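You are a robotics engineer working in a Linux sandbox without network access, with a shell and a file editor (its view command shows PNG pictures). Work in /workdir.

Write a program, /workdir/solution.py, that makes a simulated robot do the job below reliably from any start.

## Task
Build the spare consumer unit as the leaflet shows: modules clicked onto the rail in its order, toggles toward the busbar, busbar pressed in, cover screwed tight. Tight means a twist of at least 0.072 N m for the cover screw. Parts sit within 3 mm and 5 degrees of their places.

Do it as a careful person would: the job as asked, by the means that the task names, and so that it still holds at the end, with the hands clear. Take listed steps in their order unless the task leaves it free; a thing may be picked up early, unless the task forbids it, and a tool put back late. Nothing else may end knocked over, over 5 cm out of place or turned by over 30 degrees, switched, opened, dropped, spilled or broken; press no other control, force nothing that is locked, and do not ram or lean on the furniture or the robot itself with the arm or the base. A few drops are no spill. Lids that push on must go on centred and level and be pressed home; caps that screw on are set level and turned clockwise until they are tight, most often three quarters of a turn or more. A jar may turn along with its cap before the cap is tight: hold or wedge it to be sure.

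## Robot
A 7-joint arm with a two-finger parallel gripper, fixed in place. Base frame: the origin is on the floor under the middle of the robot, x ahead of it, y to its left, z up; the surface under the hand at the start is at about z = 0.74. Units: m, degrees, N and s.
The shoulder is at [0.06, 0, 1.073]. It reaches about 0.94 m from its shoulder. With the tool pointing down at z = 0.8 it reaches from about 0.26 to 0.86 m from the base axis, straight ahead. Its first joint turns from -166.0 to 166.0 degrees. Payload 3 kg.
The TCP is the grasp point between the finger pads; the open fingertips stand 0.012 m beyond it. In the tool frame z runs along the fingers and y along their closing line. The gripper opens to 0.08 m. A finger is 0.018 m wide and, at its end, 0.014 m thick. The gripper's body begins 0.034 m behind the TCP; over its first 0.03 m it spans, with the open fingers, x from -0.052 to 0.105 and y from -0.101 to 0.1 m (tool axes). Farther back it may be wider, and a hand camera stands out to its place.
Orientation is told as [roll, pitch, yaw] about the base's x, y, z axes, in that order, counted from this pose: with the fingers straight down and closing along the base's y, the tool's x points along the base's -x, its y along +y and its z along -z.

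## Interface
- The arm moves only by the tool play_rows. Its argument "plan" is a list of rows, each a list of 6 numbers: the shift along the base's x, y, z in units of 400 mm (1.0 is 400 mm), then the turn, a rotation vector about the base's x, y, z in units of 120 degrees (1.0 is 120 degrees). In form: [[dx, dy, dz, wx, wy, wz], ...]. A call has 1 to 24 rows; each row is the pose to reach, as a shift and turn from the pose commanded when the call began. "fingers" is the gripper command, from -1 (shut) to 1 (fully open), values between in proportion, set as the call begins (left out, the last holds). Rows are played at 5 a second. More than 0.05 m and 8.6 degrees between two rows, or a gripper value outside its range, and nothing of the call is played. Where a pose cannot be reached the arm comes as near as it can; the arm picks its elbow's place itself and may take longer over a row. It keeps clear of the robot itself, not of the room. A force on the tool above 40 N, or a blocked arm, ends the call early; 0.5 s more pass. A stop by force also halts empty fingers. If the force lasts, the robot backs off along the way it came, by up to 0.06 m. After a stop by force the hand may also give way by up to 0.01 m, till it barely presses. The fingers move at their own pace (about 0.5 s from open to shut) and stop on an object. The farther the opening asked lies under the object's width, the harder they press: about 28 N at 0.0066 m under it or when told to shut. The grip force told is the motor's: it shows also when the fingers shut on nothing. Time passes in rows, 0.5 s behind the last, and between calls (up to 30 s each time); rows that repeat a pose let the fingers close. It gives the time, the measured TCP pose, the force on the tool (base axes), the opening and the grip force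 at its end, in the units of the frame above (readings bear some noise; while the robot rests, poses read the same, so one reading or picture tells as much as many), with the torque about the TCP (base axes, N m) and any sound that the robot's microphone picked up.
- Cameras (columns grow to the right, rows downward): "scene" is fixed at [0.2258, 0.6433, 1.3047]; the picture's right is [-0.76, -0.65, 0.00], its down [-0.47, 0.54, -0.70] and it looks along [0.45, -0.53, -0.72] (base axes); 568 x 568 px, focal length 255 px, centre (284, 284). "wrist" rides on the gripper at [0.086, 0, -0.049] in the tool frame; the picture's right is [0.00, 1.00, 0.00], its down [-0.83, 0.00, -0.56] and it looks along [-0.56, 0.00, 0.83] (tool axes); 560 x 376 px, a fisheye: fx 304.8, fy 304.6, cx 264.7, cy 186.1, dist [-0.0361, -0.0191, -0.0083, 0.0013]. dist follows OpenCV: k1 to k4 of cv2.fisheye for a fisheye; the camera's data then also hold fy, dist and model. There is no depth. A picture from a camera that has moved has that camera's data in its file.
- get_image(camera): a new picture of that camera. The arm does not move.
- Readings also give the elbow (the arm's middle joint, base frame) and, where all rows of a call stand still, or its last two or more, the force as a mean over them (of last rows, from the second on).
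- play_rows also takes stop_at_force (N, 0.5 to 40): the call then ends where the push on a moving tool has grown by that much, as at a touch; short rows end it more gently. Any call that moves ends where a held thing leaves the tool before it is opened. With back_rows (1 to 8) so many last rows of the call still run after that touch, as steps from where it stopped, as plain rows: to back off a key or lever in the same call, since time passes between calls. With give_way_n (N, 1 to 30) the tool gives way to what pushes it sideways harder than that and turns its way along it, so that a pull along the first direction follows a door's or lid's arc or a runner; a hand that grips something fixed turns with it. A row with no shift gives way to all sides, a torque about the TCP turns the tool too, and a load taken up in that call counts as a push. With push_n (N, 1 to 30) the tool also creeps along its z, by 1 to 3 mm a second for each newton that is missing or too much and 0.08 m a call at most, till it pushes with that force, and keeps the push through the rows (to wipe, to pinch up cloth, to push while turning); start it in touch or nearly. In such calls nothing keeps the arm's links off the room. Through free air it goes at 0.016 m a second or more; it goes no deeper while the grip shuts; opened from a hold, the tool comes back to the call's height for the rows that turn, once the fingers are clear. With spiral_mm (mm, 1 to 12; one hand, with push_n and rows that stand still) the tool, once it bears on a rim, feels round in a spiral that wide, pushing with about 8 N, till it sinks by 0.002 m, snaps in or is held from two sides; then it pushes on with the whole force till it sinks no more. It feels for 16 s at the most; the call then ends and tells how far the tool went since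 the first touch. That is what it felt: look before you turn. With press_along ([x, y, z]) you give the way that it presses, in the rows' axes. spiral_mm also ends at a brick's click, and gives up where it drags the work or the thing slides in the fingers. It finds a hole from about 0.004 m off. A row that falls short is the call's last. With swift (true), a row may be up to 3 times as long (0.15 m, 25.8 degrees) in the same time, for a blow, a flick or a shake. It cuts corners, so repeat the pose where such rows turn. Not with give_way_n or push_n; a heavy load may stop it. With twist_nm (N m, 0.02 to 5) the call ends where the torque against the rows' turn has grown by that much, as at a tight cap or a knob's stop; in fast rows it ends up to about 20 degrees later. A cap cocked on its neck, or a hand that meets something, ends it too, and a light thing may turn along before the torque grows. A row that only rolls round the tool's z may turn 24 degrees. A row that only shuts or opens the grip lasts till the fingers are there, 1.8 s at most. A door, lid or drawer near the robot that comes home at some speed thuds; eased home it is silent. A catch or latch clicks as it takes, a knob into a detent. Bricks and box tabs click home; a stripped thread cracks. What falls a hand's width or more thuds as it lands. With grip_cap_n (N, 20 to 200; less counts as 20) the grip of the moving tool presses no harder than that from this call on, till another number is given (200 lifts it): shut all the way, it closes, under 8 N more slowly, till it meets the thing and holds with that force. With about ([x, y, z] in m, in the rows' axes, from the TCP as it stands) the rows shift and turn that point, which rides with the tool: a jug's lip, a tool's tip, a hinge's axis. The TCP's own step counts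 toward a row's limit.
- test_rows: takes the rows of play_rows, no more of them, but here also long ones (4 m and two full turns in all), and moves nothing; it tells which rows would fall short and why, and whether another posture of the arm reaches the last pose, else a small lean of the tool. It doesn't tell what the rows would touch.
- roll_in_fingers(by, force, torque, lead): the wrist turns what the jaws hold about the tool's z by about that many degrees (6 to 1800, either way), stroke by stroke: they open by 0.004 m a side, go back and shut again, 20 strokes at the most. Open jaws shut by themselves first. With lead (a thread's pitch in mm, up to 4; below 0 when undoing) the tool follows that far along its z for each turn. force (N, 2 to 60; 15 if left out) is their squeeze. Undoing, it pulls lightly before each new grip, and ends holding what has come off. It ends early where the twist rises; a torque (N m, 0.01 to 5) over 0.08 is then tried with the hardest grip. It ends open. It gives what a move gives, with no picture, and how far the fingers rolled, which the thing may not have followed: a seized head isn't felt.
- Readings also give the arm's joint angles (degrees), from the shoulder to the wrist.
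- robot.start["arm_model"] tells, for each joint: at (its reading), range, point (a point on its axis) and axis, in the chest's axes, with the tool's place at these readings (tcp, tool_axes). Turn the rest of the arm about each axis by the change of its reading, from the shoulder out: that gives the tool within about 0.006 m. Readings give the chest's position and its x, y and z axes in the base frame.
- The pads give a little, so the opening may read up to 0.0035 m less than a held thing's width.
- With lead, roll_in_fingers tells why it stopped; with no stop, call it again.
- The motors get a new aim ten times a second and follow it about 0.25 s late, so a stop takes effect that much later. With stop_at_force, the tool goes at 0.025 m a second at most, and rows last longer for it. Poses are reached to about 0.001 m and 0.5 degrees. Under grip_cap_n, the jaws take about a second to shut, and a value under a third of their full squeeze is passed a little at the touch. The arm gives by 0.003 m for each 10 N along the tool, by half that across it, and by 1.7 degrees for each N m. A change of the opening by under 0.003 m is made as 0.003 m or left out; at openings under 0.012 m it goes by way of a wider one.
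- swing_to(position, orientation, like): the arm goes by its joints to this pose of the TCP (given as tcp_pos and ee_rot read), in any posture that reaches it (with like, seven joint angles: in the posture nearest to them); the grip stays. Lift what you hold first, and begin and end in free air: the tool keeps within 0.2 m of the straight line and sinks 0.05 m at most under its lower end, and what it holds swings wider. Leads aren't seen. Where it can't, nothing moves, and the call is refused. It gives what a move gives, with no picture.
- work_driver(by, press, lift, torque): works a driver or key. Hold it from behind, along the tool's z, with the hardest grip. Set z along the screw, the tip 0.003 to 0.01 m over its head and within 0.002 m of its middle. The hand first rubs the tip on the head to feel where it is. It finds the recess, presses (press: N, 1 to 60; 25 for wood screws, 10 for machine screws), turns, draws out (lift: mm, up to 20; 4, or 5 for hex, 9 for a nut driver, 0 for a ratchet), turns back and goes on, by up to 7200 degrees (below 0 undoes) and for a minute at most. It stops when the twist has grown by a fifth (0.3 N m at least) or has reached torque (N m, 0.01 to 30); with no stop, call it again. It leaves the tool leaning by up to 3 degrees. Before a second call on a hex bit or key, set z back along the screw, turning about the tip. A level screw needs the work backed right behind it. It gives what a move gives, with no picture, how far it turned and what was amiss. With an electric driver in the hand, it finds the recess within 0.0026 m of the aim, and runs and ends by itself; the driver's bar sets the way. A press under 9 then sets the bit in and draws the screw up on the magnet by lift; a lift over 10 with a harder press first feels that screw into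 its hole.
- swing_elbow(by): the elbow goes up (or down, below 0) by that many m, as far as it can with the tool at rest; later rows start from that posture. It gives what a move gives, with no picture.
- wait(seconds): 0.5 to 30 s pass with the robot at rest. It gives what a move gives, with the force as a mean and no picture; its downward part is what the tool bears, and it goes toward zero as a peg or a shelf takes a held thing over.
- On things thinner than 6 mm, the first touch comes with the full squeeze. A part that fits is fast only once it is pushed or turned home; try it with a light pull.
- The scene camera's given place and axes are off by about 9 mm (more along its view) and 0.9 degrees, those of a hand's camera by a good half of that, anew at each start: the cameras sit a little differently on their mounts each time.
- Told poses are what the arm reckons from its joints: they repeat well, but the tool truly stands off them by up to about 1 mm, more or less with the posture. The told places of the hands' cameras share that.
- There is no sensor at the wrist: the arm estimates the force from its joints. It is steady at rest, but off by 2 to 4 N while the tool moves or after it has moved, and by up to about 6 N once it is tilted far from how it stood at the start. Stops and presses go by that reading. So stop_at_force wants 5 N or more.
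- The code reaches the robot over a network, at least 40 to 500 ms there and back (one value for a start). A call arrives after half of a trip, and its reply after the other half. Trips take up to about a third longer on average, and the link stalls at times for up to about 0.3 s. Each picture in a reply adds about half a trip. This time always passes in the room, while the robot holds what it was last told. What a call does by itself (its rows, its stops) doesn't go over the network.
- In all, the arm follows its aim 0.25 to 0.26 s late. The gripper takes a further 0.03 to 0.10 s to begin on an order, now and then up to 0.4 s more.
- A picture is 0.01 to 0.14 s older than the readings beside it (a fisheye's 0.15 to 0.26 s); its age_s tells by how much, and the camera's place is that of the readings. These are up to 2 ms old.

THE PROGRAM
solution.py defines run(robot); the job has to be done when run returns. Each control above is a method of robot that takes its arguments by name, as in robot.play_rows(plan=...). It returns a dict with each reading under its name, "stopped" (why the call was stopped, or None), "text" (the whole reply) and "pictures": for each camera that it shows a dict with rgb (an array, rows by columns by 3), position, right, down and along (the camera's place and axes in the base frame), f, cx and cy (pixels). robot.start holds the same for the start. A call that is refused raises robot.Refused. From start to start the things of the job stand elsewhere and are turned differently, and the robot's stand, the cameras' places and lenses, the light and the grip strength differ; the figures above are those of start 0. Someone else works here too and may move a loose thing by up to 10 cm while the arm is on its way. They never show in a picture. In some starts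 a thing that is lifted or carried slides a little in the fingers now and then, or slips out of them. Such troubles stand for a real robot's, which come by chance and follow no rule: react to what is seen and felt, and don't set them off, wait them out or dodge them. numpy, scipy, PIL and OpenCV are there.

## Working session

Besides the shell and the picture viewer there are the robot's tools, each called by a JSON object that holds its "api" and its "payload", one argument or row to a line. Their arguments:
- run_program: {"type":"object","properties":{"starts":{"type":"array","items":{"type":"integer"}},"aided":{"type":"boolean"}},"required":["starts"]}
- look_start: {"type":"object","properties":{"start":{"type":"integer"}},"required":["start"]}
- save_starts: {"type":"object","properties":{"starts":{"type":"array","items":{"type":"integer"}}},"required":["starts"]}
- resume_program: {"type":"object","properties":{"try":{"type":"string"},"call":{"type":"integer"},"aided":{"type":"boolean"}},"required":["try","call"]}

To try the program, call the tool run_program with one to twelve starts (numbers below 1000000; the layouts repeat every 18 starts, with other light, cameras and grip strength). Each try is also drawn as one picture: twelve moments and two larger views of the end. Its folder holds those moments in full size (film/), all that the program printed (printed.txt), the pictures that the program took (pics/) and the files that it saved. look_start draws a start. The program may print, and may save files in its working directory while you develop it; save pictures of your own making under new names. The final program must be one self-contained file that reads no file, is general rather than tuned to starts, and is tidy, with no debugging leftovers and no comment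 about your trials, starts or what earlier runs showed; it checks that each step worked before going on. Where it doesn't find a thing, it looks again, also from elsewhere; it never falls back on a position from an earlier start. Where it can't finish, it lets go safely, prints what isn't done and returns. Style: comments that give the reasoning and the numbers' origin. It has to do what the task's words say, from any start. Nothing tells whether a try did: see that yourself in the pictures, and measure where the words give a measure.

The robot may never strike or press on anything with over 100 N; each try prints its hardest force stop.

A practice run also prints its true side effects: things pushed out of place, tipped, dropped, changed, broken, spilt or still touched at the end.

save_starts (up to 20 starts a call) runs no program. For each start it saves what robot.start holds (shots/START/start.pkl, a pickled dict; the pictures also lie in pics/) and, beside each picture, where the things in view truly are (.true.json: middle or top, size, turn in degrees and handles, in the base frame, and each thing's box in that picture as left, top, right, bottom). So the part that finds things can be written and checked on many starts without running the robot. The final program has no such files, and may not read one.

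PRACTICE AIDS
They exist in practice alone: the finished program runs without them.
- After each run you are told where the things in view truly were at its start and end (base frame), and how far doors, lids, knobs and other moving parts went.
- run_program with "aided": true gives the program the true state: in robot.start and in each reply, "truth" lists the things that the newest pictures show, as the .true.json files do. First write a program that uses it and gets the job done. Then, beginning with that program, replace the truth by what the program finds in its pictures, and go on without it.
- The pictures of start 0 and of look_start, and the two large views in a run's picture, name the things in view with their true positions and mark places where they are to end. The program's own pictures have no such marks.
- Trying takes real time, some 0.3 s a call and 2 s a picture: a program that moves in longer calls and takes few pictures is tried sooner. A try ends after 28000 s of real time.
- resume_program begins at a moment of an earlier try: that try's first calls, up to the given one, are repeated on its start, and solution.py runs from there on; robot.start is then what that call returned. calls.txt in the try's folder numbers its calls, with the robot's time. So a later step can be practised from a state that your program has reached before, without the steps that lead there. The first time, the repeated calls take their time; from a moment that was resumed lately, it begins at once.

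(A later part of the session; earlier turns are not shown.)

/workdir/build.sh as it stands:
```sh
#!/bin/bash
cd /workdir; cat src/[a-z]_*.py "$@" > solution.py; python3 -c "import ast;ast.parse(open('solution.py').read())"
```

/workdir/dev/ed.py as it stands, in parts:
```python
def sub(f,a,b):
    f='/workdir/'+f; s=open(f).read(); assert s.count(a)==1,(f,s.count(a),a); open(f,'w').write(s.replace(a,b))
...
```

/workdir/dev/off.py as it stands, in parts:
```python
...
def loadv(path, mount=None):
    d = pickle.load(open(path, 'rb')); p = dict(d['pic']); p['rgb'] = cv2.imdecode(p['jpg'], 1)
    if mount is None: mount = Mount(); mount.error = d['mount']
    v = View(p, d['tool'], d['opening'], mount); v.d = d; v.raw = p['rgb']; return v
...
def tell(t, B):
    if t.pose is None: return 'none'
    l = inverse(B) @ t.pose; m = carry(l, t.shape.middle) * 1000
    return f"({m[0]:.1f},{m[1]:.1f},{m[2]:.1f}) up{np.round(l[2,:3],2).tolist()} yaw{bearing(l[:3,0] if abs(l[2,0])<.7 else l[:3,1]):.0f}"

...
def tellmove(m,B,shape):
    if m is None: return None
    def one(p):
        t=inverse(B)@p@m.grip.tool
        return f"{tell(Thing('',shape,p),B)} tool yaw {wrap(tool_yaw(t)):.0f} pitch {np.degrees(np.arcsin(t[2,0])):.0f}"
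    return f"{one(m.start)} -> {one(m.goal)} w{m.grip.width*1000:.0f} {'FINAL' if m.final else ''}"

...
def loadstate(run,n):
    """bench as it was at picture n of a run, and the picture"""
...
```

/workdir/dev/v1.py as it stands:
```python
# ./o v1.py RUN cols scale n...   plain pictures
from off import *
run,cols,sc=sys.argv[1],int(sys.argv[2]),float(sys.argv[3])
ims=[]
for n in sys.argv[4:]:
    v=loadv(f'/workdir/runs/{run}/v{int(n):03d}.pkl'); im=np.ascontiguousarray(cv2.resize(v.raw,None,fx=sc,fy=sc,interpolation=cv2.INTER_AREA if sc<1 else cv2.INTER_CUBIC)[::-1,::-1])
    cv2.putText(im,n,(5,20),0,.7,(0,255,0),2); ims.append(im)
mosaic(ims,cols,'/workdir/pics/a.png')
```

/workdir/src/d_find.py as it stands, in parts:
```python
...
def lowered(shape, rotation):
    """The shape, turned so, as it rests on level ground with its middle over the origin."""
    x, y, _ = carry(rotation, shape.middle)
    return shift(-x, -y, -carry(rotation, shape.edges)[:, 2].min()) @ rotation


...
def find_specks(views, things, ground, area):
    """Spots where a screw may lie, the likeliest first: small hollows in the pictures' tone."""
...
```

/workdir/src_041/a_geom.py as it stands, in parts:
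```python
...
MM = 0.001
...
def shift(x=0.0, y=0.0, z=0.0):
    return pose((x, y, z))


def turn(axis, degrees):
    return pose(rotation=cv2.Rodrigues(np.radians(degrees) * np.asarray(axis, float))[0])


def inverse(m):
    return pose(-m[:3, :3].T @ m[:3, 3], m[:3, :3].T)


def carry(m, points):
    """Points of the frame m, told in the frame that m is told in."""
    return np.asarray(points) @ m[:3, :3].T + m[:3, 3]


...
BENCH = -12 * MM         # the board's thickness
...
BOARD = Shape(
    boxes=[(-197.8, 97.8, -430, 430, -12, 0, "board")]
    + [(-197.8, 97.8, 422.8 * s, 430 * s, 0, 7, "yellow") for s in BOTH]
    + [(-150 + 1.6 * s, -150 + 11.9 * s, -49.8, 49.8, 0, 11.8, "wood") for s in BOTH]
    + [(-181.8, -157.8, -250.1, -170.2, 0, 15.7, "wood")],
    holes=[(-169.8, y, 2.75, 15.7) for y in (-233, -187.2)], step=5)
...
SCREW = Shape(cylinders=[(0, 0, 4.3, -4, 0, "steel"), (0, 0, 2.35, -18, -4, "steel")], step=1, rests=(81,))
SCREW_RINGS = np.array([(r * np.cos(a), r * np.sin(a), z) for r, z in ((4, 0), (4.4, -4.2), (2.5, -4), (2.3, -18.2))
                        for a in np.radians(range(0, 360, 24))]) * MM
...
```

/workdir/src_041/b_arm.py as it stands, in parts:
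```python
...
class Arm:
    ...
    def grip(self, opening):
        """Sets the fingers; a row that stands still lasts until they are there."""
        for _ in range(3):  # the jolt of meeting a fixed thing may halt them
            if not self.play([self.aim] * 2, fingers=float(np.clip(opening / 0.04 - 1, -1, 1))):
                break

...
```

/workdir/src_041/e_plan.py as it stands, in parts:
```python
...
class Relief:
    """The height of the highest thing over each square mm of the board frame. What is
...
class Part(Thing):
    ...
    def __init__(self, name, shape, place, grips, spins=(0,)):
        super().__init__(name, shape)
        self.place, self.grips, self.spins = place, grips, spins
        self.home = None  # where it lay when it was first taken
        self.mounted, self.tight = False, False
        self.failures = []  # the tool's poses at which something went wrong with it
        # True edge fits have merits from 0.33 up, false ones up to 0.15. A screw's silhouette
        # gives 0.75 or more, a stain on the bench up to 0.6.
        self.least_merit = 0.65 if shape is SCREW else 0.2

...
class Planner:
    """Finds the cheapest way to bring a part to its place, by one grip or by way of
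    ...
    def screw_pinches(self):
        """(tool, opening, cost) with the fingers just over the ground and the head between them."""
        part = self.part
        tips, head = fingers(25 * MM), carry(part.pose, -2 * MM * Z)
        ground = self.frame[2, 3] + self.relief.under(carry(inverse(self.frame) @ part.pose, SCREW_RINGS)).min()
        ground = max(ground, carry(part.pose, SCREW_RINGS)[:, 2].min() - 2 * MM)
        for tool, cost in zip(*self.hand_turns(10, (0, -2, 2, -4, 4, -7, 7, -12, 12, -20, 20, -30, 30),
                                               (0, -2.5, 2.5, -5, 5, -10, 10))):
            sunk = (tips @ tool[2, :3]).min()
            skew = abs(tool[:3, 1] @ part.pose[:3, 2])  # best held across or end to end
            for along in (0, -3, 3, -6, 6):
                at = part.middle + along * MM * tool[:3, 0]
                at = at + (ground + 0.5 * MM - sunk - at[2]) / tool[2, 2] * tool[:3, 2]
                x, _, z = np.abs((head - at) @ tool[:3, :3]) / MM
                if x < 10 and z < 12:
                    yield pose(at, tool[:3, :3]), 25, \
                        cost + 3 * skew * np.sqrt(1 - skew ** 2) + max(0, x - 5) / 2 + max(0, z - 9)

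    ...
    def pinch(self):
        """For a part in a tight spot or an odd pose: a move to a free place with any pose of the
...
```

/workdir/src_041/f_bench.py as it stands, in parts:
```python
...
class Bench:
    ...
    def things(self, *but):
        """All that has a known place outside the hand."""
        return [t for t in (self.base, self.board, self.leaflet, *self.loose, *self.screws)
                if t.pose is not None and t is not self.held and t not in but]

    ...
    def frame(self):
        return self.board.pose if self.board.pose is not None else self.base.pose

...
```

```bash
cd /workdir; export OMP_NUM_THREADS=1; PYTHONPATH=dev python3 - <<'E'
from ed import *
sub('src/e_plan.py','gives 0.75 or more, a stain on the bench up to 0.6.','gives 0.7 or more, other marks up to 0.6.')
E
cat > dev/m4.py <<'E'
from off import *
b,v=loadstate('041_start48',47)
views=[loadv(f'/workdir/runs/041_start48/v{n:03d}.pkl',b.mount) for n in range(33,48)]
for s in find_specks(views,b.things(),Relief(b.grounds,b.frame),(-0.26,0.3,-0.61,0.61)): print((carry(inverse(b.frame),s)*1e3).round())
for t in b.things(): print(t.name,tell(t,b.frame))
E
./o m4.py; sed -n 20,27p runs/041_start48/log.txt | cut -c1-200; cat src/h_driver.py
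```

```text
[132. 170.  -8.]
[199. 204.  -8.]
[-185. -328.    4.]
[124. 303.  -8.]
[-241.   59.   -8.]
[123. 240.  -8.]
base (0.0,-0.0,34.5) up[0.0, -0.0, 1.0] yaw-0
board (-50.0,0.0,1.9) up[0.0, -0.0, 1.0] yaw-0
leaflet (222.7,-74.4,120.9) up[-0.5, 0.0, 0.87] yaw3
cover (9.9,-288.0,25.7) up[0.0, -0.0, 1.0] yaw0
screwdriver (-114.9,-295.4,11.8) up[0.0, 1.0, 0.05] yaw-180
green breaker (-114.9,295.1,37.6) up[0.0, -0.0, 1.0] yaw-0
red breaker (14.9,190.0,37.7) up[0.0, -0.0, 1.0] yaw-0
blue breaker (-114.9,195.0,37.7) up[0.0, 0.0, 1.0] yaw-0
blue breaker (-114.8,385.0,37.6) up[0.0, 0.0, 1.0] yaw0
yellow breaker (15.1,389.8,37.6) up[-0.0, 0.0, 1.0] yaw0
yellow breaker (-114.8,245.0,37.6) up[0.0, 0.0, 1.0] yaw-0
main switch (15.0,259.9,37.6) up[0.0, 0.0, 1.0] yaw0
safety switch (15.0,329.8,37.6) up[0.0, 0.0, 1.0] yaw-0
blank module (-114.9,340.1,34.0) up[0.0, 0.0, 1.0] yaw0
busbar (-187.8,39.2,4.2) up[-1.0, 0.0, -0.0] yaw-111
cover screw (-114.5,35.4,3.7) up[0.0, 0.99, 0.16] yaw-53
[128s v26]     test (119.7,172.9,82.6) y158 p14 would fall short: row 4, 5, 6, 7, 8, 9, 10 (row 4: the arm is stretched; short by 0.002 m and 7.0 degrees; another posture of the arm reaches the last p
[128s v26]     test (119.7,172.9,82.6) y158 p14 would fall short: row 4, 5, 6, 7, 8, 9, 10 (row 4: the arm is stretched; short by 0.002 m and 7.0 degrees; another posture of the arm reaches the last p
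[128s v26]     test (119.7,172.9,82.6) y158 p14 would fall short: row 4, 5, 6, 7, 8, 9, 10 (row 4: the arm is stretched; short by 0.003 m and 14.0 degrees; another posture of the arm reaches the last 
[128s v26]     test (119.7,172.9,82.6) y158 p14 would fall short: row 3, 4, 5, 6, 7, 8, 9, 10 (row 3: the arm is stretched; short by 0.002 m and 7.0 degrees; another posture of the arm reaches the las
[128s v26]     test (119.7,172.9,82.6) y158 p14 would fall short: row 1, 2, 3, 4, 5, 6, 7, 8, 9, 10, 11 (row 1: the arm is stretched; short by 0.035 m and 0.0 degrees; another posture of the arm reach
[140s v27]   screw 4 0.51 (135.3,166.6,-8.3) up[0.0, 0.99, 0.16] yaw-118.0
[216s v45]     posture [33.0, 11.0, -61.0, 126.0, 17.0, 64.0, 12.0]
[217s v46]     ! out of reach, approached as far as the arm can: row 1 F [-0.1  3.2 -0.2] w 0.0801 q [32.9, 11.4, -60.9, 125.6, 17.0, 63.6, 11.9]


# ---------------------------------------------------------------------------- the screwdriver

LEAD = 0.8 * MM    # of the M5 thread
STROKE = 270       # degrees: the most of the cross's quarter turns that the last joint has room for
RECESS = 2.8 * MM  # how far the tip sinks into a screw's head


def find_tip(view, guess):
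    """The driver's tip in the tool's frame, at the guess's length: where a dark rod with a
    round end stands out from the white cover. Gives (merit, tip); a true one has over 0.2."""
    angles = np.radians(np.r_[np.arange(-90, 91, 15), [-90, 90] * 4])
    outward = np.stack([np.cos(angles), np.sin(angles), 0 * angles], 1) * MM
    back = np.r_[[4.5] * 13, np.repeat((8, 12, 16, 20), 2)][:, None] * MM * Z
    tips = guess + grid(0.012, 0.0003)
    inside, outside = (np.log(view.sample(view.rgb, view.project(carry(view.tool, tips[:, None] - back + r * outward)))
                              .mean(-1) + 4) for r in (1.8, 3.8))
    merit = (outside - inside).mean(1)
    return merit.max(), tips[merit.argmax()]


class Screwdriver:
    """Takes the driver, stands it in line with the tool and works it stroke by stroke."""

    def __init__(self, hand):
        self.hand, self.bench, self.arm = hand, hand.bench, hand.arm
        self.part, self.in_use = self.bench.driver, False

    @property
    def tip(self):
        """In the tool's frame."""
        return self.bench.in_hand[:3, 3]

    @property
    def level(self):
        return self.bench.base.pose[2, 3] + PLATE

    def hold(self, tip):
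        """Notes where the tip is; from there the driver runs through the TCP."""
        self.bench.in_hand = pose(tip) @ turn(Y, np.degrees(np.arctan2(tip[0], tip[2]))) @ turn(X, 180)

    def pivot(self, tip, axis):
        """Swings the driver about a point for its tip until it lies along an axis. The tool
        keeps its orientation, so the round handle turns between the pads, which takes 2 N."""
        arm, start, length = self.arm, self.hand.held_pose[:3, 2], np.linalg.norm(self.tip)
        stopped = arm.play([pose(tip + length * unit(start + (axis - start) * part), arm.aim[:3, :3])
                            for part in (*np.linspace(0, 1, 21), 1, 1)])
        arm.aim = arm.pose
        self.hold(carry(inverse(arm.pose), tip))
        self.hand.check_hold()
        if stopped:
            raise Trouble("the driver doesn't swing between the fingers")

    def take(self):
        """The driver lies flat and can't be taken from behind. So it is taken aslant, and its
        shank is then pushed upright against the end of the screws' block."""
        hand, bench, arm = self.hand, self.bench, self.arm
        hand.fetch(self.part)
        self.in_use, tool = True, hand.tool_for(bench.frame @ self.part.place)
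        bench.travel(shift(z=0.04) @ tool)
        if hand.feel(tool, step=0.005):
            raise Trouble("the driver met something on its way to the block")
        arm.move(tool)
        self.pivot(bench.at(*CORNER), Z)
        arm.move(pose(0.01 * bench.frame[:3, 1] + 0.05 * Z) @ arm.aim, step=0.02)

    def put_back(self):
        """Stands the tip on its old place, or as near as there is room, and swings the handle down."""
        hand, bench, part, grip = self.hand, self.bench, self.part, self.hand.move.grip
        planner, home = Planner(self.arm.joints, part, bench.things(), bench.frame), part.placed(part.home)
        places = [nudged(home.pose, np.r_[x, y, 0, 0, 0, angle], home.middle)
                  for x, y in spots(0.03, 0.03, 0.01) for angle in (0, -0.2, 0.2)] + planner.free_places()
        places = [spun for place in places for spun in part.spun(place)]
        away = [np.linalg.norm(carry(place, DRIVER.skin) - carry(home.pose, DRIVER.skin), axis=1).mean() for place in places]
        costs = planner.costs(places, [grip])[:, 0] + 200 * np.array(away)
        place = places[np.where(planner.relief.clearance(places, DRIVER.skin, 2) > -3 * MM, costs, np.inf).argmin()]
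        tool = pose(place[:3, 3], (place @ grip.tool)[:3, :3]) @ pose(-self.tip)
        bench.travel(shift(z=0.025) @ tool)
        hand.feel(shift(z=-0.025) @ tool, step=0.003)
        tip = hand.held_pose[:3, 3]
        self.pivot(tip, unit(carry(place, np.linalg.norm(self.tip) * Z) + 0.004 * Z - tip))
        hand.feel(shift(z=-0.008) @ self.arm.aim, step=0.002)
        self.in_use = False
        hand.let_go()
        part.pose = place

    def is_home(self):
        """The task allows 5 cm and 30 degrees; this allows 4 cm and 25."""
        part, home = self.part, self.part.placed(self.part.home)
        return part.pose is not None and self.bench.held is not part \
            and np.linalg.norm(part.middle - home.middle) < 0.04 and part.pose[:3, 2] @ home.pose[:3, 2] > 0.91

    def tool(self, screw, height, x=0.0, y=0.0):
        """The tool's pose at the start of a stroke, with the tip at a height over the cover
        and off the screw by x and y. The last joint is then half a stroke from its middle."""
        tip = carry(self.bench.base.pose, (x, screw.place[1, 3] + y, 0)) * (1, 1, 0) + (self.level + height) * Z
        roll = self.arm.joints.limits[6].mean() - STROKE / 2
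        return tool_pose(tip, bearing(tip - self.arm.joints.points[0]) - roll) @ pose(-self.tip)

    def height(self):
        """How high over the cover the tip is."""
        return self.hand.held_pose[2, 3] - self.level

    def gauge(self, screw):
        """Measures on the bare cover beside a screw where the tip is: its length by touch and
        the rest in a picture, which also shows where the unit stands."""
        hand, bench, arm = self.hand, self.bench, self.arm
        spot = (-0.042, -0.008 * np.sign(screw.place[1, 3]))
        bench.travel(self.tool(screw, 0.025, *spot))
        if not hand.feel(self.tool(screw, -0.012, *spot), step=0.002):
            raise Trouble("the driver's tip doesn't meet the cover")
        self.hold(self.tip + self.height() * Z)
        arm.move(self.tool(screw, 0.008, *spot))
        view = bench.snap()
        merit, tip = find_tip(view, self.tip * Z)
        if merit < 0.15 or tip[2] > 0.184:  # 8 mm more, and the pads leave the handle
            raise Trouble("the driver has slid in the fingers")
        self.hold(tip)
        bench.align(view)
        hand.rise(0.012)

    def land(self, screw, x=0.0, y=0.0):
        """Sets the tip down on the screw; tells whether it is in the recess. Until their
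        crosses line up it stands 1.3 mm higher than the recess's floor."""
        arm, floor = self.arm, screw.pose[2, 3] - RECESS - self.level
        over = self.tool(screw, floor + RECESS + 0.005, x, y)
        arm.move(pose((*over[:2, 3], max(over[2, 3], arm.aim[2, 3])), over[:3, :3]), over, step=0.02)
        miss = carry(over, self.tip) - carry(arm.pose, self.tip)
        touched = self.hand.feel(pose(miss - (RECESS + 0.009) * Z) @ arm.pose, step=0.002)
        return touched and abs(self.height() - floor) < 2.1 * MM

    def roll(self, angles, **options):
        """Presses on with about 6 N and turns clockwise about the tip, following the thread."""
        arm = self.arm
        start = pose((*arm.aim[:2, 3], arm.pose[2, 3] - 0.0025), arm.aim[:3, :3])
        stopped = arm.play([start @ pose(self.tip) @ turn(Z, angle) @ pose(angle / 360 * LEAD * Z - self.tip)
                            for angle in angles], **options)
        self.hand.check_hold()
        return stopped

    def withdraw(self, height):
        """A tip that still bears on the recess's flanks sticks in it and would lift the unit,
        so it first turns back, by less than the play between them."""
        arm = self.arm
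        arm.play([arm.aim @ pose(self.tip) @ turn(Z, -10) @ pose(-self.tip)])
        arm.aim = arm.pose
        arm.move(shift(z=height) @ arm.aim, step=0.003)

    def snug(self):
        """A stroke in steps, with the twist read at rest; tells whether it has risen. The task asks
        for 0.072 N m and single readings scatter by as much, so two in a row must be far above that."""
        twists = [self.arm.reply["ft_torque"][2]] * 2
        for _ in range(STROKE // 8):
            self.roll([8])
            twists.append(self.arm.reply["ft_torque"][2])
            grown = np.array(twists[-2:]) - np.median(twists[:-2])
            if grown.min() > 0.18 and grown.mean() > 0.27 or grown[-1] > 0.6:
                return True
        return False

    def tighten(self, screw):
        """Nine strokes bring the head down on the cover, where the tip is 1 mm over it."""
        hand, arm = self.hand, self.arm
        self.gauge(screw)
        slowly = False
        for _ in range(16):
            if not self.land(screw):  # the driver may have slid in the fingers
                hand.rise(0.015)
                self.gauge(screw)
                if not any(self.land(screw, *spot * MM) for spot in spots(2.5, 2.5, 1.7)):
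                    raise Trouble("the driver doesn't find the screw's recess")
            self.roll([0, 0])
            if slowly or screw.pose[2, 3] - self.level < RECESS + 2 * MM:
                slowly, screw.tight = False, self.snug() and self.height() < 2.5 * MM
            else:
                slowly = bool(self.roll(np.linspace(0, STROKE, 24), twist_nm=0.4))
            screw.pose = shift(z=self.level + self.height() + RECESS - screw.pose[2, 3]) @ screw.pose
            self.withdraw(0.008)
            if screw.tight:
                return hand.rise(0.02)
            back = arm.reply["joint angles"][6] - arm.joints.limits[6].mean() + STROKE / 2
            arm.play([arm.aim @ turn(Z, -angle) for angle in np.linspace(0, back, 16)[1:]])
        raise Trouble("the screw doesn't get tight")
```

```bash
cd /workdir; ./build.sh dev/hooks.py; python3 -c "import solution"; df -h . | tail -1
```

```text
/dev/vda        252G  5.5G   76G   7% /
```

{"api": "run_program", "payload": {
  "starts": [84,72,74,77,81,83,89]
}}

```text
start 84: the program ran to its end; ended at 2196 s after 1562 calls; force stops 0; side effects: none; picture: runs/042_start84/film.png
truly, at the start (base frame, m): front cover middle [0.658, -0.038, 0.778], turned -90.0 degrees; main switch middle [0.663, 0.51, 0.79], turned -90.0 degrees; safety switch middle [0.663, 0.58, 0.79], turned -90.0 degrees; forty amp breaker middle [0.533, 0.545, 0.79], turned -90.0 degrees; thirty-two amp breaker middle [0.663, 0.44, 0.79], turned -90.0 degrees; sixteen amp breaker middle [0.533, 0.635, 0.79], turned -90.0 degrees; sixteen amp breaker middle [0.533, 0.445, 0.79], turned -90.0 degrees; six amp breaker middle [0.533, 0.495, 0.79], turned -90.0 degrees; six amp breaker middle [0.663,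 0.64, 0.79], turned -90.0 degrees; blank module middle [0.533, 0.59, 0.786], turned -90.0 degrees; busbar middle [0.46, 0.289, 0.756], turned -111.0 degrees; cover screw middle [0.534, 0.285, 0.755], turned 94.0 degrees; cover screw middle [0.488, -0.037, 0.755], turned 160.0 degrees; consumer unit board middle [0.598, 0.25, 0.754], turned -90.0 degrees; consumer unit base middle [0.648, 0.25, 0.787], turned -90.0 degrees; cross screwdriver middle [0.533, -0.045, 0.767], turned -90.0 degrees
truly, at the end (base frame, m): front cover middle [0.649, 0.251, 0.814], turned -90.0 degrees; main switch middle [0.649, 0.17, 0.797], turned -90.0 degrees; safety switch middle [0.649, 0.206, 0.797], turned -90.0 degrees; forty amp breaker middle [0.649, 0.233, 0.796], turned -90.0 degrees; thirty-two amp breaker middle [0.649, 0.251, 0.797], turned -90.0 degrees; sixteen amp breaker middle [0.649, 0.287, 0.797], turned -90.0 degrees; sixteen amp breaker middle [0.649, 0.269, 0.797], turned -90.0 degrees; six amp breaker middle [0.649, 0.322, 0.796], turned -90.0 degrees; six amp breaker middle [0.649, 0.305, 0.797], turned -90.0 degrees; blank module middle [0.649, 0.341, 0.793], turned -90.0 degrees; cover screw middle [0.649, 0.364, 0.819], turned 76.0 degrees; cover screw middle [0.649, 0.138, 0.819], turned -58.0 degrees; cross screwdriver middle [0.524, -0.047, 0.767], turned -103.0 degrees; consumer unit board middle [0.599, 0.25, 0.754], turned -90.0 degrees; consumer unit base middle [0.649, 0.251, 0.787], turned -90.0 degrees; consumer unit leaflet middle [0.891, 0.177, 0.873], turned -87.0 degrees
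clock 2196 cpu 233 heard {'snap': 13, 'pop': 3}
The unit is built and both screws are tight.

start 72: the program ran to its end; ended at 1555 s after 1163 calls; force stops 0; side effects: none; picture: runs/042_start72/film.png
truly, at the start (base frame, m): front cover middle [0.608, -0.038, 0.778], turned -90.0 degrees; main switch middle [0.613, 0.51, 0.79], turned -90.0 degrees; safety switch middle [0.639, 0.589, 0.77], turned 49.0 degrees; forty amp breaker middle [0.483, 0.545, 0.79], turned -90.0 degrees; thirty-two amp breaker middle [0.613, 0.44, 0.79], turned -90.0 degrees; sixteen amp breaker middle [0.483, 0.635, 0.79], turned -90.0 degrees; sixteen amp breaker middle [0.483, 0.445, 0.79], turned -90.0 degrees; six amp breaker middle [0.483, 0.495, 0.79], turned -90.0 degrees; six amp breaker middle [0.613, 0.64, 0.79], turned -90.0 degrees; blank module middle [0.483, 0.59, 0.786], turned -90.0 degrees; busbar middle [0.449, 0.183, 0.756], turned -6.0 degrees; cover screw middle [0.495, 0.212, 0.756], turned -102.0 degrees; cover screw middle [0.446, -0.074, 0.756], turned 173.0 degrees; cross screwdriver middle [0.483, -0.045, 0.767], turned -90.0 degrees; consumer unit base middle [0.598, 0.25, 0.787], turned -90.0 degrees; consumer unit board middle [0.548, 0.25, 0.754], turned -90.0 degrees
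truly, at the end (base frame, m): front cover middle [0.598, 0.251, 0.814], turned -90.0 degrees; main switch middle [0.598, 0.169, 0.797], turned -90.0 degrees; safety switch middle [0.598, 0.205, 0.796], turned -90.0 degrees; forty amp breaker middle [0.598, 0.232, 0.797], turned -90.0 degrees; thirty-two amp breaker middle [0.598, 0.25, 0.797], turned -90.0 degrees; sixteen amp breaker middle [0.598, 0.286, 0.797], turned -90.0 degrees; sixteen amp breaker middle [0.598, 0.268, 0.797], turned -90.0 degrees; six amp breaker middle [0.598, 0.304, 0.797], turned -90.0 degrees; six amp breaker middle [0.598, 0.322, 0.797], turned -90.0 degrees; blank module middle [0.598, 0.34, 0.793], turned -90.0 degrees; cover screw middle [0.598, 0.363, 0.819], turned -21.0 degrees; cover screw middle [0.598, 0.137, 0.819], turned -155.0 degrees; cross screwdriver middle [0.486, -0.045, 0.767], turned -91.0 degrees; consumer unit board middle [0.548, 0.25, 0.754], turned -90.0 degrees; consumer unit base middle [0.598, 0.25, 0.787], turned -90.0 degrees; consumer unit leaflet middle [0.834, 0.226, 0.873], turned -90.0 degrees
clock 1555 cpu 118 heard {'snap': 10, 'pop': 0}
The unit is built and both screws are tight.

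start 74: the program ran to its end; ended at 279 s after 196 calls; force stops 0; side effects: none; picture: runs/042_start74/film.png
truly, at the start (base frame, m): front cover middle [0.563, 0.297, 0.778], turned -45.0 degrees; main switch middle [0.179, 0.688, 0.79], turned -45.0 degrees; safety switch middle [0.129, 0.738, 0.79], turned -45.0 degrees; forty amp breaker middle [0.062, 0.621, 0.79], turned -45.0 degrees; thirty-two amp breaker middle [0.228, 0.639, 0.79], turned -45.0 degrees; sixteen amp breaker middle [-0.001, 0.684, 0.79], turned -45.0 degrees; sixteen amp breaker middle [0.133, 0.55, 0.79], turned -45.0 degrees; six amp breaker middle [0.098, 0.585, 0.79], turned -45.0 degrees; six amp breaker middle [0.087, 0.78, 0.79], turned -45.0 degrees; blank module middle [0.03, 0.653, 0.786], turned -45.0 degrees; busbar middle [0.013, 0.546, 0.753], turned -45.0 degrees; consumer unit board middle [0.317, 0.458, 0.754], turned -45.0 degrees; consumer unit base middle [0.352, 0.494, 0.787], turned -45.0 degrees
truly, at the end (base frame, m): front cover middle [0.563, 0.297, 0.778], turned -45.0 degrees; main switch middle [0.179, 0.688, 0.79], turned -45.0 degrees; safety switch middle [0.129, 0.737, 0.79], turned -45.0 degrees; forty amp breaker middle [0.062, 0.621, 0.79], turned -45.0 degrees; thirty-two amp breaker middle [0.228, 0.639, 0.79], turned -45.0 degrees; sixteen amp breaker middle [-0.001, 0.684, 0.79], turned -45.0 degrees; sixteen amp breaker middle [0.133, 0.55, 0.79], turned -45.0 degrees; six amp breaker middle [0.098, 0.585, 0.79], turned -45.0 degrees; six amp breaker middle [0.087, 0.78, 0.79], turned -45.0 degrees; blank module middle [0.03, 0.653, 0.786], turned -45.0 degrees; busbar middle [0.013, 0.546, 0.753], turned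 -45.0 degrees; cover screw middle [0.469, 0.52, 0.743], turned 66.0 degrees; consumer unit leaflet middle [0.528, 0.643, 0.873], turned -47.0 degrees; consumer unit base middle [0.352, 0.494, 0.787], turned -45.0 degrees; consumer unit board middle [0.317, 0.458, 0.754], turned -45.0 degrees; cross screwdriver middle [0.479, 0.204, 0.767], turned -45.0 degrees
truly, parts that move: bench leaf turns from 0 (shut) to 90 (open) degrees: -0 at the start, -0 to -0 on the way, -0 at the end
clock 274 cpu 84 heard {'snap': 0, 'pop': 0}
Gave up: there is no way to take the cover screw.
Not done: main switch not mounted, safety switch not mounted, green breaker not mounted, red breaker not mounted, blue breaker not mounted, blue breaker not mounted, yellow breaker not mounted, yellow breaker not mounted, blank module not mounted, busbar not mounted, cover not mounted, cover screw not mounted, cover screw not mounted.

start 77: the program ran to its end; ended at 1565 s after 1109 calls; force stops 0; side effects: none; picture: runs/042_start77/film.png
truly, at the start (base frame, m): front cover middle [0.608, -0.088, 0.778], turned -90.0 degrees; main switch middle [0.584, 0.465, 0.77], turned -59.0 degrees; safety switch middle [0.613, 0.53, 0.79], turned -90.0 degrees; forty amp breaker middle [0.483, 0.495, 0.79], turned -90.0 degrees; thirty-two amp breaker middle [0.613, 0.39, 0.79], turned -90.0 degrees; sixteen amp breaker middle [0.483, 0.585, 0.79], turned -90.0 degrees; sixteen amp breaker middle [0.483, 0.395, 0.79], turned -90.0 degrees; six amp breaker middle [0.483, 0.445, 0.79], turned -90.0 degrees; six amp breaker middle [0.613, 0.59, 0.79], turned -90.0 degrees; blank module middle [0.42, 0.544, 0.761], turned 99.0 degrees; busbar middle [0.424, 0.13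, 0.756], turned 121.0 degrees; cover screw middle [0.458, 0.345, 0.756], turned 9.0 degrees; cover screw middle [0.396, -0.078, 0.749], turned -161.0 degrees; cross screwdriver middle [0.483, -0.095, 0.767], turned -90.0 degrees; consumer unit board middle [0.548, 0.2, 0.754], turned -90.0 degrees; consumer unit base middle [0.598, 0.2, 0.787], turned -90.0 degrees
truly, at the end (base frame, m): front cover middle [0.597, 0.2, 0.814], turned -90.0 degrees; main switch middle [0.598, 0.119, 0.797], turned -90.0 degrees; safety switch middle [0.598, 0.155, 0.797], turned -90.0 degrees; forty amp breaker middle [0.598, 0.182, 0.796], turned -89.0 degrees; thirty-two amp breaker middle [0.598, 0.2, 0.797], turned -90.0 degrees; sixteen amp breaker middle [0.598, 0.236, 0.797], turned -90.0 degrees; sixteen amp breaker middle [0.598, 0.218, 0.797], turned -90.0 degrees; six amp breaker middle [0.598, 0.254, 0.796], turned -90.0 degrees; six amp breaker middle [0.598, 0.272, 0.796], turned -90.0 degrees; blank module middle [0.598, 0.29, 0.793], turned -90.0 degrees; cover screw middle [0.598, 0.087, 0.819], turned -170.0 degrees; cross screwdriver middle [0.486, -0.097, 0.767], turned -91.0 degrees; consumer unit board middle [0.548, 0.2, 0.754], turned -90.0 degrees; consumer unit base middle [0.598, 0.2, 0.787], turned -90.0 degrees
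truly, parts that move: bench leaf turns from 0 (shut) to 90 (open) degrees: -0 at the start, -0 to -0 on the way, -0 at the end
clock 1565 cpu 136 heard {'snap': 12, 'pop': 2}
The unit is built and both screws are tight.

start 81: the program ran to its end; ended at 1851 s after 1139 calls; force stops 0; side effects: none; picture: runs/042_start81/film.png
truly, at the start (base frame, m): front cover middle [0.634, 0.368, 0.778], turned -45.0 degrees; main switch middle [0.297, 0.783, 0.77], turned 60.0 degrees; safety switch middle [0.2, 0.808, 0.79], turned -45.0 degrees; forty amp breaker middle [0.133, 0.692, 0.79], turned -45.0 degrees; thirty-two amp breaker middle [0.299, 0.709, 0.79], turned -45.0 degrees; sixteen amp breaker middle [0.069, 0.755, 0.79], turned -45.0 degrees; sixteen amp breaker middle [0.204, 0.621, 0.79], turned -45.0 degrees; six amp breaker middle [0.168, 0.656, 0.79], turned -45.0 degrees; six amp breaker middle [0.158, 0.851, 0.79], turned -45.0 degrees; blank module middle [0.101, 0.723, 0.786], turned -45.0 degrees; busbar middle [0.304, 0.416, 0.756], turned -40.0 degrees; cover screw middle [0.335, 0.496, 0.756], turned 176.0 degrees; consumer unit board middle [0.387, 0.529, 0.754], turned -45.0 degrees; consumer unit base middle [0.423, 0.564, 0.787], turned -45.0 degrees; cross screwdriver middle [0.55, 0.274, 0.767], turned -45.0 degrees; consumer unit leaflet middle [0.641, 0.649, 0.873], turned -45.0 degrees
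truly, at the end (base frame, m): front cover middle [0.423, 0.564, 0.814], turned -45.0 degrees; main switch middle [0.48, 0.507, 0.797], turned -45.0 degrees; safety switch middle [0.454, 0.532, 0.797], turned -45.0 degrees; forty amp breaker middle [0.435, 0.552, 0.797], turned -45.0 degrees; thirty-two amp breaker middle [0.423, 0.564, 0.797], turned -45.0 degrees; sixteen amp breaker middle [0.397, 0.59, 0.797], turned -46.0 degrees; sixteen amp breaker middle [0.41, 0.577, 0.797], turned -45.0 degrees; six amp breaker middle [0.372, 0.615, 0.796], turned -46.0 degrees; six amp breaker middle [0.385, 0.603, 0.797], turned -46.0 degrees; blank module middle [0.359, 0.628, 0.793], turned -45.0 degrees; cover screw middle [0.502, 0.484, 0.819], turned -112.0 degrees; cross screwdriver middle [0.554, 0.275, 0.767], turned -45.0 degrees; consumer unit board middle [0.388, 0.529, 0.754], turned -45.0 degrees; consumer unit base middle [0.423, 0.564, 0.787], turned -45.0 degrees; consumer unit leaflet middle [0.641, 0.649, 0.873], turned -45.0 degrees
clock 1851 cpu 112 heard {'snap': 11, 'pop': 1}
The unit is built and both screws are tight.

start 83: the program ran to its end; ended at 1866 s after 1180 calls; force stops 0; side effects: none; picture: runs/042_start83/film.png
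truly, at the start (base frame, m): front cover middle [0.598, 0.332, 0.778], turned -45.0 degrees; main switch middle [0.262, 0.763, 0.77], turned 51.0 degrees; safety switch middle [0.171, 0.727, 0.77], turned 51.0 degrees; forty amp breaker middle [0.098, 0.656, 0.79], turned -45.0 degrees; thirty-two amp breaker middle [0.264, 0.674, 0.79], turned -45.0 degrees; sixteen amp breaker middle [0.034, 0.72, 0.79], turned -45.0 degrees; sixteen amp breaker middle [0.168, 0.585, 0.79], turned -45.0 degrees; six amp breaker middle [0.133, 0.621, 0.79], turned -45.0 degrees; six amp breaker middle [0.123, 0.815, 0.79], turned -45.0 degrees; blank module middle [0.066, 0.688, 0.786], turned -45.0 degrees; busbar middle [0.314, 0.309, 0.754], turned -14.0 degrees; cover screw middle [0.236, 0.433, 0.755], turned 168.0 degrees; cover screw middle [0.453, 0.176, 0.749], turned -174.0 degrees; consumer unit base middle [0.388, 0.529, 0.787], turned -45.0 degrees; consumer unit board middle [0.352, 0.493, 0.754], turned -45.0 degrees; cross screwdriver middle [0.515, 0.239, 0.767], turned -45.0 degrees
truly, at the end (base frame, m): front cover middle [0.386, 0.528, 0.814], turned -45.0 degrees; main switch middle [0.444, 0.471, 0.797], turned -45.0 degrees; safety switch middle [0.419, 0.497, 0.797], turned -45.0 degrees; forty amp breaker middle [0.399, 0.516, 0.796], turned -45.0 degrees; thirty-two amp breaker middle [0.387, 0.529, 0.797], turned -46.0 degrees; sixteen amp breaker middle [0.362, 0.554, 0.797], turned -45.0 degrees; sixteen amp breaker middle [0.374, 0.541, 0.797], turned -45.0 degrees; six amp breaker middle [0.336, 0.58, 0.797], turned -45.0 degrees; six amp breaker middle [0.349, 0.567, 0.797], turned -45.0 degrees; blank module middle [0.324, 0.592, 0.793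], turned -45.0 degrees; cover screw middle [0.466, 0.448, 0.819], turned -16.0 degrees; cross screwdriver middle [0.517, 0.24, 0.767], turned -45.0 degrees; consumer unit board middle [0.352, 0.494, 0.754], turned -45.0 degrees; consumer unit base middle [0.387, 0.529, 0.787], turned -45.0 degrees; consumer unit leaflet middle [0.578, 0.656, 0.873], turned -43.0 degrees
clock 1865 cpu 120 heard {'snap': 11, 'pop': 1}
The unit is built and both screws are tight.

start 89: the program ran to its end; ended at 1879 s after 1261 calls; force stops 0; side effects: none; picture: runs/042_start89/film.png
truly, at the start (base frame, m): front cover middle [0.775, 0.297, 0.778], turned -45.0 degrees; main switch middle [0.391, 0.688, 0.79], turned -45.0 degrees; safety switch middle [0.383, 0.769, 0.77], turned 78.0 degrees; forty amp breaker middle [0.274, 0.621, 0.79], turned -45.0 degrees; thirty-two amp breaker middle [0.441, 0.639, 0.79], turned -45.0 degrees; sixteen amp breaker middle [0.211, 0.684, 0.79], turned -45.0 degrees; sixteen amp breaker middle [0.345, 0.55, 0.79], turned -45.0 degrees; six amp breaker middle [0.31, 0.585, 0.79], turned -45.0 degrees; six amp breaker middle [0.299, 0.78, 0.79], turned -45.0 degrees; blank module middle [0.243, 0.653, 0.786], turned -45.0 degrees; busbar middle [0.358, 0.435, 0.756], turned 144.0 degrees
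truly, at the end (base frame, m): front cover middle [0.565, 0.495, 0.814], turned -45.0 degrees; main switch middle [0.622, 0.438, 0.797], turned -45.0 degrees; safety switch middle [0.597, 0.463, 0.797], turned -45.0 degrees; forty amp breaker middle [0.578, 0.482, 0.797], turned -45.0 degrees; thirty-two amp breaker middle [0.565, 0.495, 0.797], turned -45.0 degrees; sixteen amp breaker middle [0.539, 0.52, 0.797], turned -45.0 degrees; sixteen amp breaker middle [0.552, 0.508, 0.797], turned -45.0 degrees; six amp breaker middle [0.514, 0.546, 0.796], turned -45.0 degrees; six amp breaker middle [0.527, 0.533, 0.797], turned -45.0 degrees; blank module middle [0.501, 0.559, 0.793], turned -45.0 degrees; cover screw middle [0.645, 0.415, 0.819], turned -94.0 degrees; cross screwdriver middle [0.694, 0.206, 0.767], turned -46.0 degrees; consumer unit board middle [0.529, 0.459, 0.754], turned -45.0 degrees; consumer unit base middle [0.565, 0.495, 0.787], turned -45.0 degrees
truly, parts that move: bench leaf turns from 0 (shut) to 90 (open) degrees: -0 at the start, -0 to -0 on the way, -0 at the end
clock 1879 cpu 95 heard {'snap': 11, 'pop': 1}
The unit is built and both screws are tight.
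```

```bash
cd /workdir; W=200 ./lg 042_start74 60 280 "find " | head -40; echo; W=200 ./lg 039_start2 90 200 "find " | head -40
```

```text
[105s v20]   screw 1 0.91 (-165.4,-301.3,3.7) yaw10.5
[109s v21]   screw 2 0.9 (-165.4,-301.3,3.7) yaw10.7
[113s v22]   screw 1 0.77 (102.4,-72.8,-3.5) up[-0.0, 0.67, 0.74] yaw9.5
[116s v23]   screw 2 0.82 (103.5,-71.6,-8.3) yaw30.4
[123s v25]   screw 1 0.84 (103.7,-71.5,-8.3) yaw32.3
[126s v26]   screw 2 0.84 (103.7,-71.6,-8.3) yaw30.7
[126s v26] move screw (103.7,-71.6,-8.3) yaw30.7 (108.9,-70.6,3.7) y-0 p-4 -> (-150.0,-120.0,5.9) up[0.21, 0.96, 0.18] yaw91.7 (-148.6,-117.6,18.6) y60 p-15 w19 cost 11.2 
[136s v27]   feel False (108.7,-71.0,8.9) y-0 p-4 F [-1.5  0.9 -1.3]
[140s v27]   feel True (109.0,-70.4,3.1) y-0 p-4 F [-3.1  1.8  0.4]
[143s v27]   lowered (103.7,-71.6,-8.3) yaw30.7 (109.2,-71.1,3.0) y-0 p-4
[146s v27]     ! stopped in row 3: the held thing left the tool; the commanded pose is now the measured one F [-4.4  0.   0.4] w 0.0 q [42.0, 44.3, 10.4, 99.9, -22.5, 34.6, 22.7]
[146s v27] move TROUBLE stopped in row 3: the held thing left the tool; the commanded pose is now the measured one
[146s v27] take TROUBLE stopped in row 3: the held thing left the tool; the commanded pose is now the measured one
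[146s v27] rescue TROUBLE stopped in row 3: the held thing left the tool; the commanded pose is now the measured one
[169s v33]   screw 1 0.8 (100.6,-64.7,-6.1) up[-0.0, 0.89, 0.45] yaw10.0
[172s v34]   screw 2 0.8 (101.7,-64.6,-8.3) yaw17.7
[172s v34] freed
[178s v36]   screw 1 0.79 (101.6,-64.9,-8.3) yaw17.7
[181s v37]   screw 2 0.77 (102.0,-64.9,-8.3) yaw19.5
[181s v37] next_move TROUBLE there is no way to take the screw
[181s v37] rescue TROUBLE there is no way to take the screw
[186s v37] freed
[192s v39]   screw 1 0.76 (100.5,-70.2,-3.0) up[-0.0, 0.0, -1.0] yaw-45.0
[195s v40]   screw 2 0.8 (101.8,-64.9,-8.3) yaw17.7
[195s v40] next_move TROUBLE there is no way to take the screw
[195s v40] rescue TROUBLE there is no way to take the screw
[200s v40] freed
[206s v42]   screw 1 0.78 (100.5,-65.8,-5.4) up[-0.0, 0.77, 0.64] yaw12.0
[210s v43]   screw 2 0.76 (102.0,-65.2,-8.3) yaw20.4
[210s v43] next_move TROUBLE there is no way to take the screw
[210s v43] rescue TROUBLE there is no way to take the screw
[214s v43] freed
[221s v45]   screw 1 0.8 (101.7,-65.1,-8.3) yaw19.7
[224s v46]   screw 2 0.8 (101.7,-64.6,-8.3) yaw20.0
[224s v46] next_move TROUBLE there is no way to take the screw
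[224s v46] rescue TROUBLE there is no way to take the screw
[229s v46] freed
[235s v48]   screw 1 0.8 (101.5,-65.0,-8.3) yaw18.1
[238s v49]   screw 2 0.8 (101.7,-65.0,-8.3) yaw19.4
[238s v49] next_move TROUBLE there is no way to take the screw

[117s v20]   screw 1 0.9 (-165.0,-301.1,3.7) yaw11.9
[122s v21]   screw 2 0.89 (-165.1,-301.0,3.7) yaw11.2
[126s v22]   screw 1 0.75 (104.2,-71.9,-8.3) yaw27.0
[130s v23]   screw 2 0.8 (104.2,-71.7,-8.3) yaw29.1
[138s v25]   screw 1 0.79 (102.3,-71.4,-4.5) up[-0.0, 0.89, 0.46] yaw23.2
[142s v26]   screw 2 0.84 (104.0,-71.5,-8.3) yaw29.1
[142s v26] move screw (104.0,-71.5,-8.3) yaw29.1 (109.2,-70.5,3.7) y-0 p-4 -> (-150.0,-120.0,5.8) up[0.21, 0.96, 0.17] yaw90.1 (-148.6,-117.6,18.6) y60 p-15 w19 cost 11.2 
[153s v27]   feel False (108.8,-70.6,9.0) y-0 p-4 F [-0.9  0.2 -0.1]
[158s v27]   feel True (108.9,-70.4,2.6) y-0 p-4 F [-0.2  0.3  2. ]
[162s v27]   lowered (104.0,-71.5,-8.8) yaw29.1 (108.8,-70.1,3.1) y-0 p-4
[165s v27] take True w 0.0173
[170s v28] inspect [-0. -0.  0.] [0. 0. 0.]
[177s v28]   feel True (-141.0,-120.5,3.6) up[0.21, 0.96, 0.17] yaw90.0 F [-0.4 -0.6  0.6]
[190s v30]   screw 1 0.93 (-150.7,-120.3,3.7) yaw77.9
[194s v31]   screw 2 0.92 (-150.7,-120.2,3.7) yaw79.1
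[194s v31] move screw (-150.7,-120.2,3.7) yaw79.1 (-144.0,-121.5,14.6) y-11 p0 -> (-150.0,100.0,3.7) yaw150.0 (-146.5,106.0,14.6) y60 p-0 w8 cost 2.0 
```

```bash
cd /workdir; ./o v1.py 042_start74 2 1.3 25 27 36 37
```

```text
(no output)
```

View /workdir/pics/a.png

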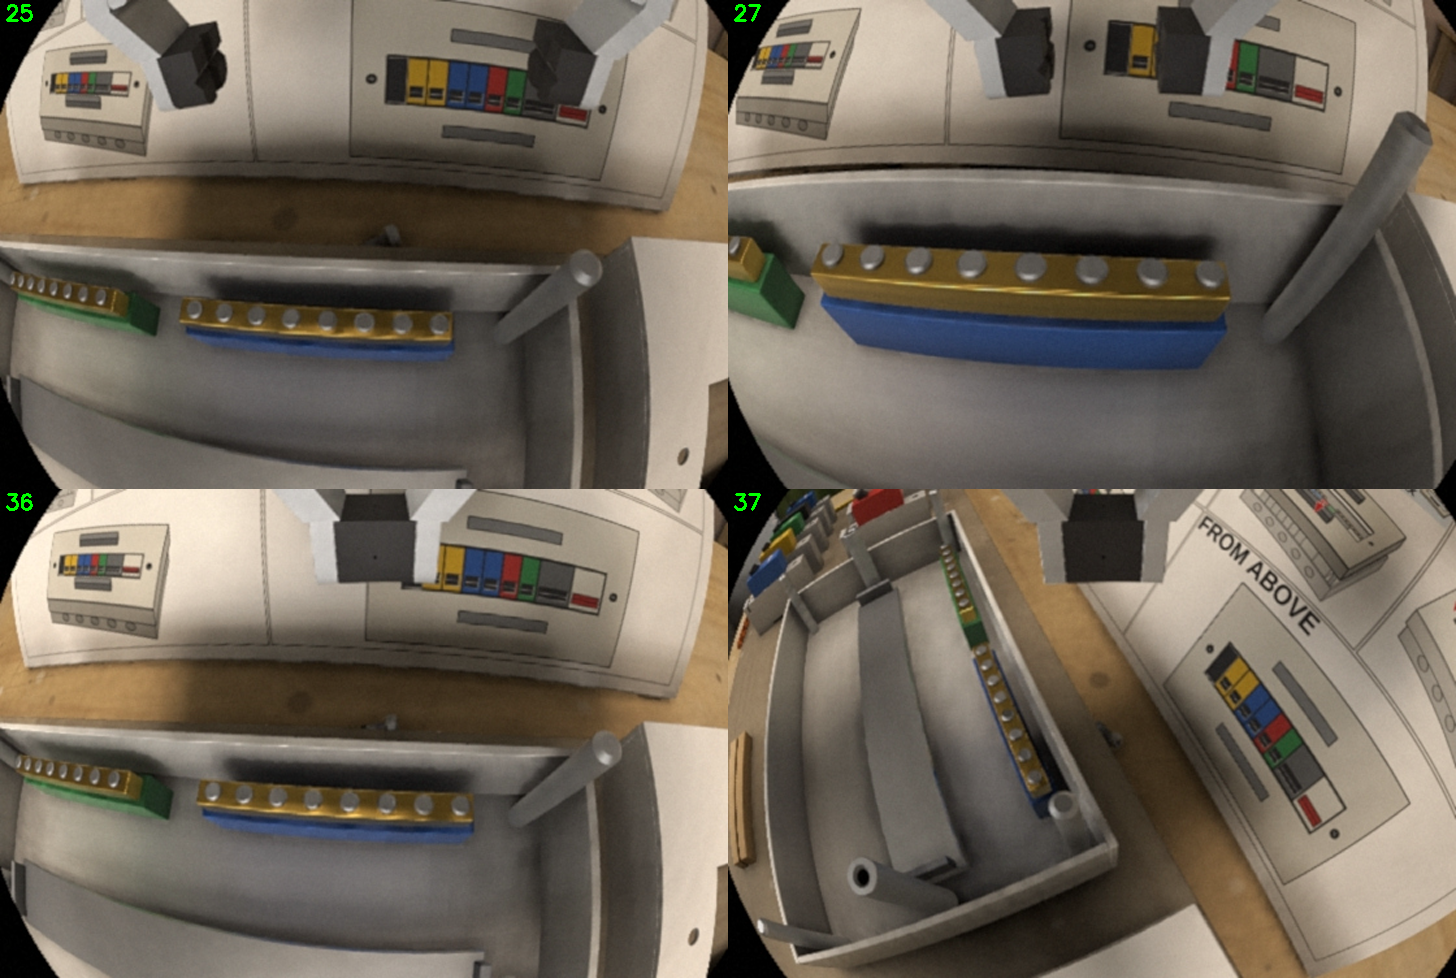

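```bash
cd /workdir; export OMP_NUM_THREADS=1; PYTHONPATH=dev python3 - <<'E'
from ed import *
sub('src/e_plan.py','for along in (0, -3, 3, -6, 6):','for along in (0, -3, 3, -6, 6, -7.5, 7.5, -9, 9):')
E
cat > dev/m5.py <<'E'
from off import *
b,v=loadstate('042_start74',38)
s=b.screws[1]; print(tell(s,b.frame))
def trial(s):
    t=time.time()
    m=Planner(b.arm.joints,s,b.things(s),b.frame).pinch()
    return (tellmove(m,b.frame,SCREW)[:400].split('->')[0].split('yaw',1)[1]+f' cost {m.cost:.1f} at {(carry(inverse(b.frame),(m.start@m.grip.tool)[:3,3])*1e3).round(1)}' if m else 'NONE'),round(time.time()-t,1)
print(trial(s))
k=0
for y in (-110,-65,0,60):
  for yaw in (0,6,20,90,-90,174,160,-20):
    k+=1
    if k%2!=int(sys.argv[1]): continue
    p=turn(Z,yaw)@lowered(SCREW,SCREW.rests[0]); pts=carry(p,SCREW_RINGS)
    s.pose=b.frame@shift(BOARD.high[0]-pts[:,0].min(),y*MM,BENCH)@p
    print(tell(s,b.frame),'|',*trial(s),flush=True)
E
(./o m5.py 0 > /tmp/m2a.txt &) ; ./o m5.py 1 > /tmp/m2b.txt; sleep 5; cat /tmp/m2?.txt | sed 's/up\[[^]]*\]//' | cut -c1-150
```

```text
(102.0,-64.9,-8.3)  yaw20
('20 tool yaw -0 pitch -4  cost 9.1 at [108.8 -64.5   2.5]', 1.1)
(101.6,-110.0,-8.3)  yaw6 | NONE 0.8
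(107.2,-110.0,-8.3)  yaw90 | NONE 0.8
(101.7,-110.0,-8.3)  yaw174 | NONE 0.8
(104.6,-110.0,-8.3)  yaw-20 | NONE 0.8
(101.6,-65.0,-8.3)  yaw6 | 6 tool yaw -0 pitch -4  cost 9.3 at [108.4 -64.5   2.5] 1.1
(107.2,-65.0,-8.3)  yaw90 | 90 tool yaw -0 pitch -4  cost 8.4 at [109.5 -64.5   2.5] 1.2
(101.7,-65.0,-8.3)  yaw174 | 174 tool yaw -0 pitch -4  cost 8.9 at [108.4 -64.5   2.5] 1.5
(104.6,-65.0,-8.3)  yaw-20 | -20 tool yaw -0 pitch -4  cost 10.5 at [109.8 -64.5   2.5] 1.2
(101.6,0.0,-8.3)  yaw6 | 6 tool yaw 0 pitch -4  cost 8.5 at [108.4   0.    1.4] 1.3
(107.2,-0.0,-8.3)  yaw90 | 90 tool yaw 0 pitch -7  cost 6.2 at [115.1  -0.    1.8] 1.5
(101.7,-0.0,-8.3)  yaw174 | 174 tool yaw 0 pitch -4  cost 8.5 at [108.5  -0.    1.4] 1.3
(104.6,-0.0,-8.3)  yaw-20 | -20 tool yaw 0 pitch -7  cost 9.6 at [110.9  -0.    1.8] 1.1
(101.6,60.0,-8.3)  yaw6 | 6 tool yaw 0 pitch -2  cost 8.5 at [108.8  60.    1.1] 1.7
(107.2,60.0,-8.3)  yaw90 | 90 tool yaw 0 pitch -4  cost 6.1 at [112.6  60.    1.4] 1.6
(101.7,60.0,-8.3)  yaw174 | 174 tool yaw 0 pitch -2  cost 8.5 at [108.9  60.    1.1] 1.6
(104.6,60.0,-8.3)  yaw-20 | -20 tool yaw 0 pitch -4  cost 9.6 at [111.4  60.    1.4] 1.5
(102.0,-64.9,-8.3)  yaw20
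('20 tool yaw -0 pitch -4  cost 9.1 at [108.8 -64.5   2.5]', 1.1)
(102.1,-110.0,-8.3)  yaw-0 | NONE 0.8
(103.0,-110.0,-8.3)  yaw20 | NONE 0.8
(107.3,-110.0,-8.3)  yaw-90 | NONE 0.8
(103.1,-110.0,-8.3)  yaw160 | NONE 0.8
(102.1,-65.0,-8.3)  yaw-0 | -0 tool yaw -0 pitch -4  cost 9.5 at [108.9 -64.5   2.5] 1.1
(103.0,-65.0,-8.3)  yaw20 | 20 tool yaw -0 pitch -4  cost 9.1 at [109.8 -64.5   2.5] 1.1
(107.3,-65.0,-8.3)  yaw-90 | -90 tool yaw -0 pitch -4  cost 9.9 at [109.6 -64.5   2.5] 1.7
(103.1,-65.0,-8.3)  yaw160 | 160 tool yaw -0 pitch -4  cost 8.7 at [108.3 -64.5   2.5] 1.4
(102.1,-0.0,-8.3)  yaw-0 | -0 tool yaw 0 pitch -4  cost 8.6 at [110.4  -0.    1.4] 1.4
(103.0,0.0,-8.3)  yaw20 | 20 tool yaw 0 pitch -7  cost 8.0 at [110.9   0.    1.8] 1.1
(107.3,-0.0,-8.3)  yaw-90 | -90 tool yaw 0 pitch -4  cost 9.5 at [109.6   0.    1.4] 1.7
(103.1,-0.0,-8.3)  yaw160 | 160 tool yaw 0 pitch -7  cost 8.0 at [110.9   0.    1.8] 1.1
(102.1,60.0,-8.3)  yaw-0 | -0 tool yaw 0 pitch -4  cost 8.6 at [110.4  60.    1.4] 1.4
(103.0,60.0,-8.3)  yaw20 | 20 tool yaw 0 pitch -4  cost 8.0 at [111.4  60.    1.4] 1.4
(107.3,60.0,-8.3)  yaw-90 | -90 tool yaw 0 pitch -2  cost 9.5 at [110.   60.    1.1] 1.8
(103.1,60.0,-8.3)  yaw160 | 160 tool yaw 0 pitch -4  cost 8.0 at [111.4  60.    1.4] 1.4
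```

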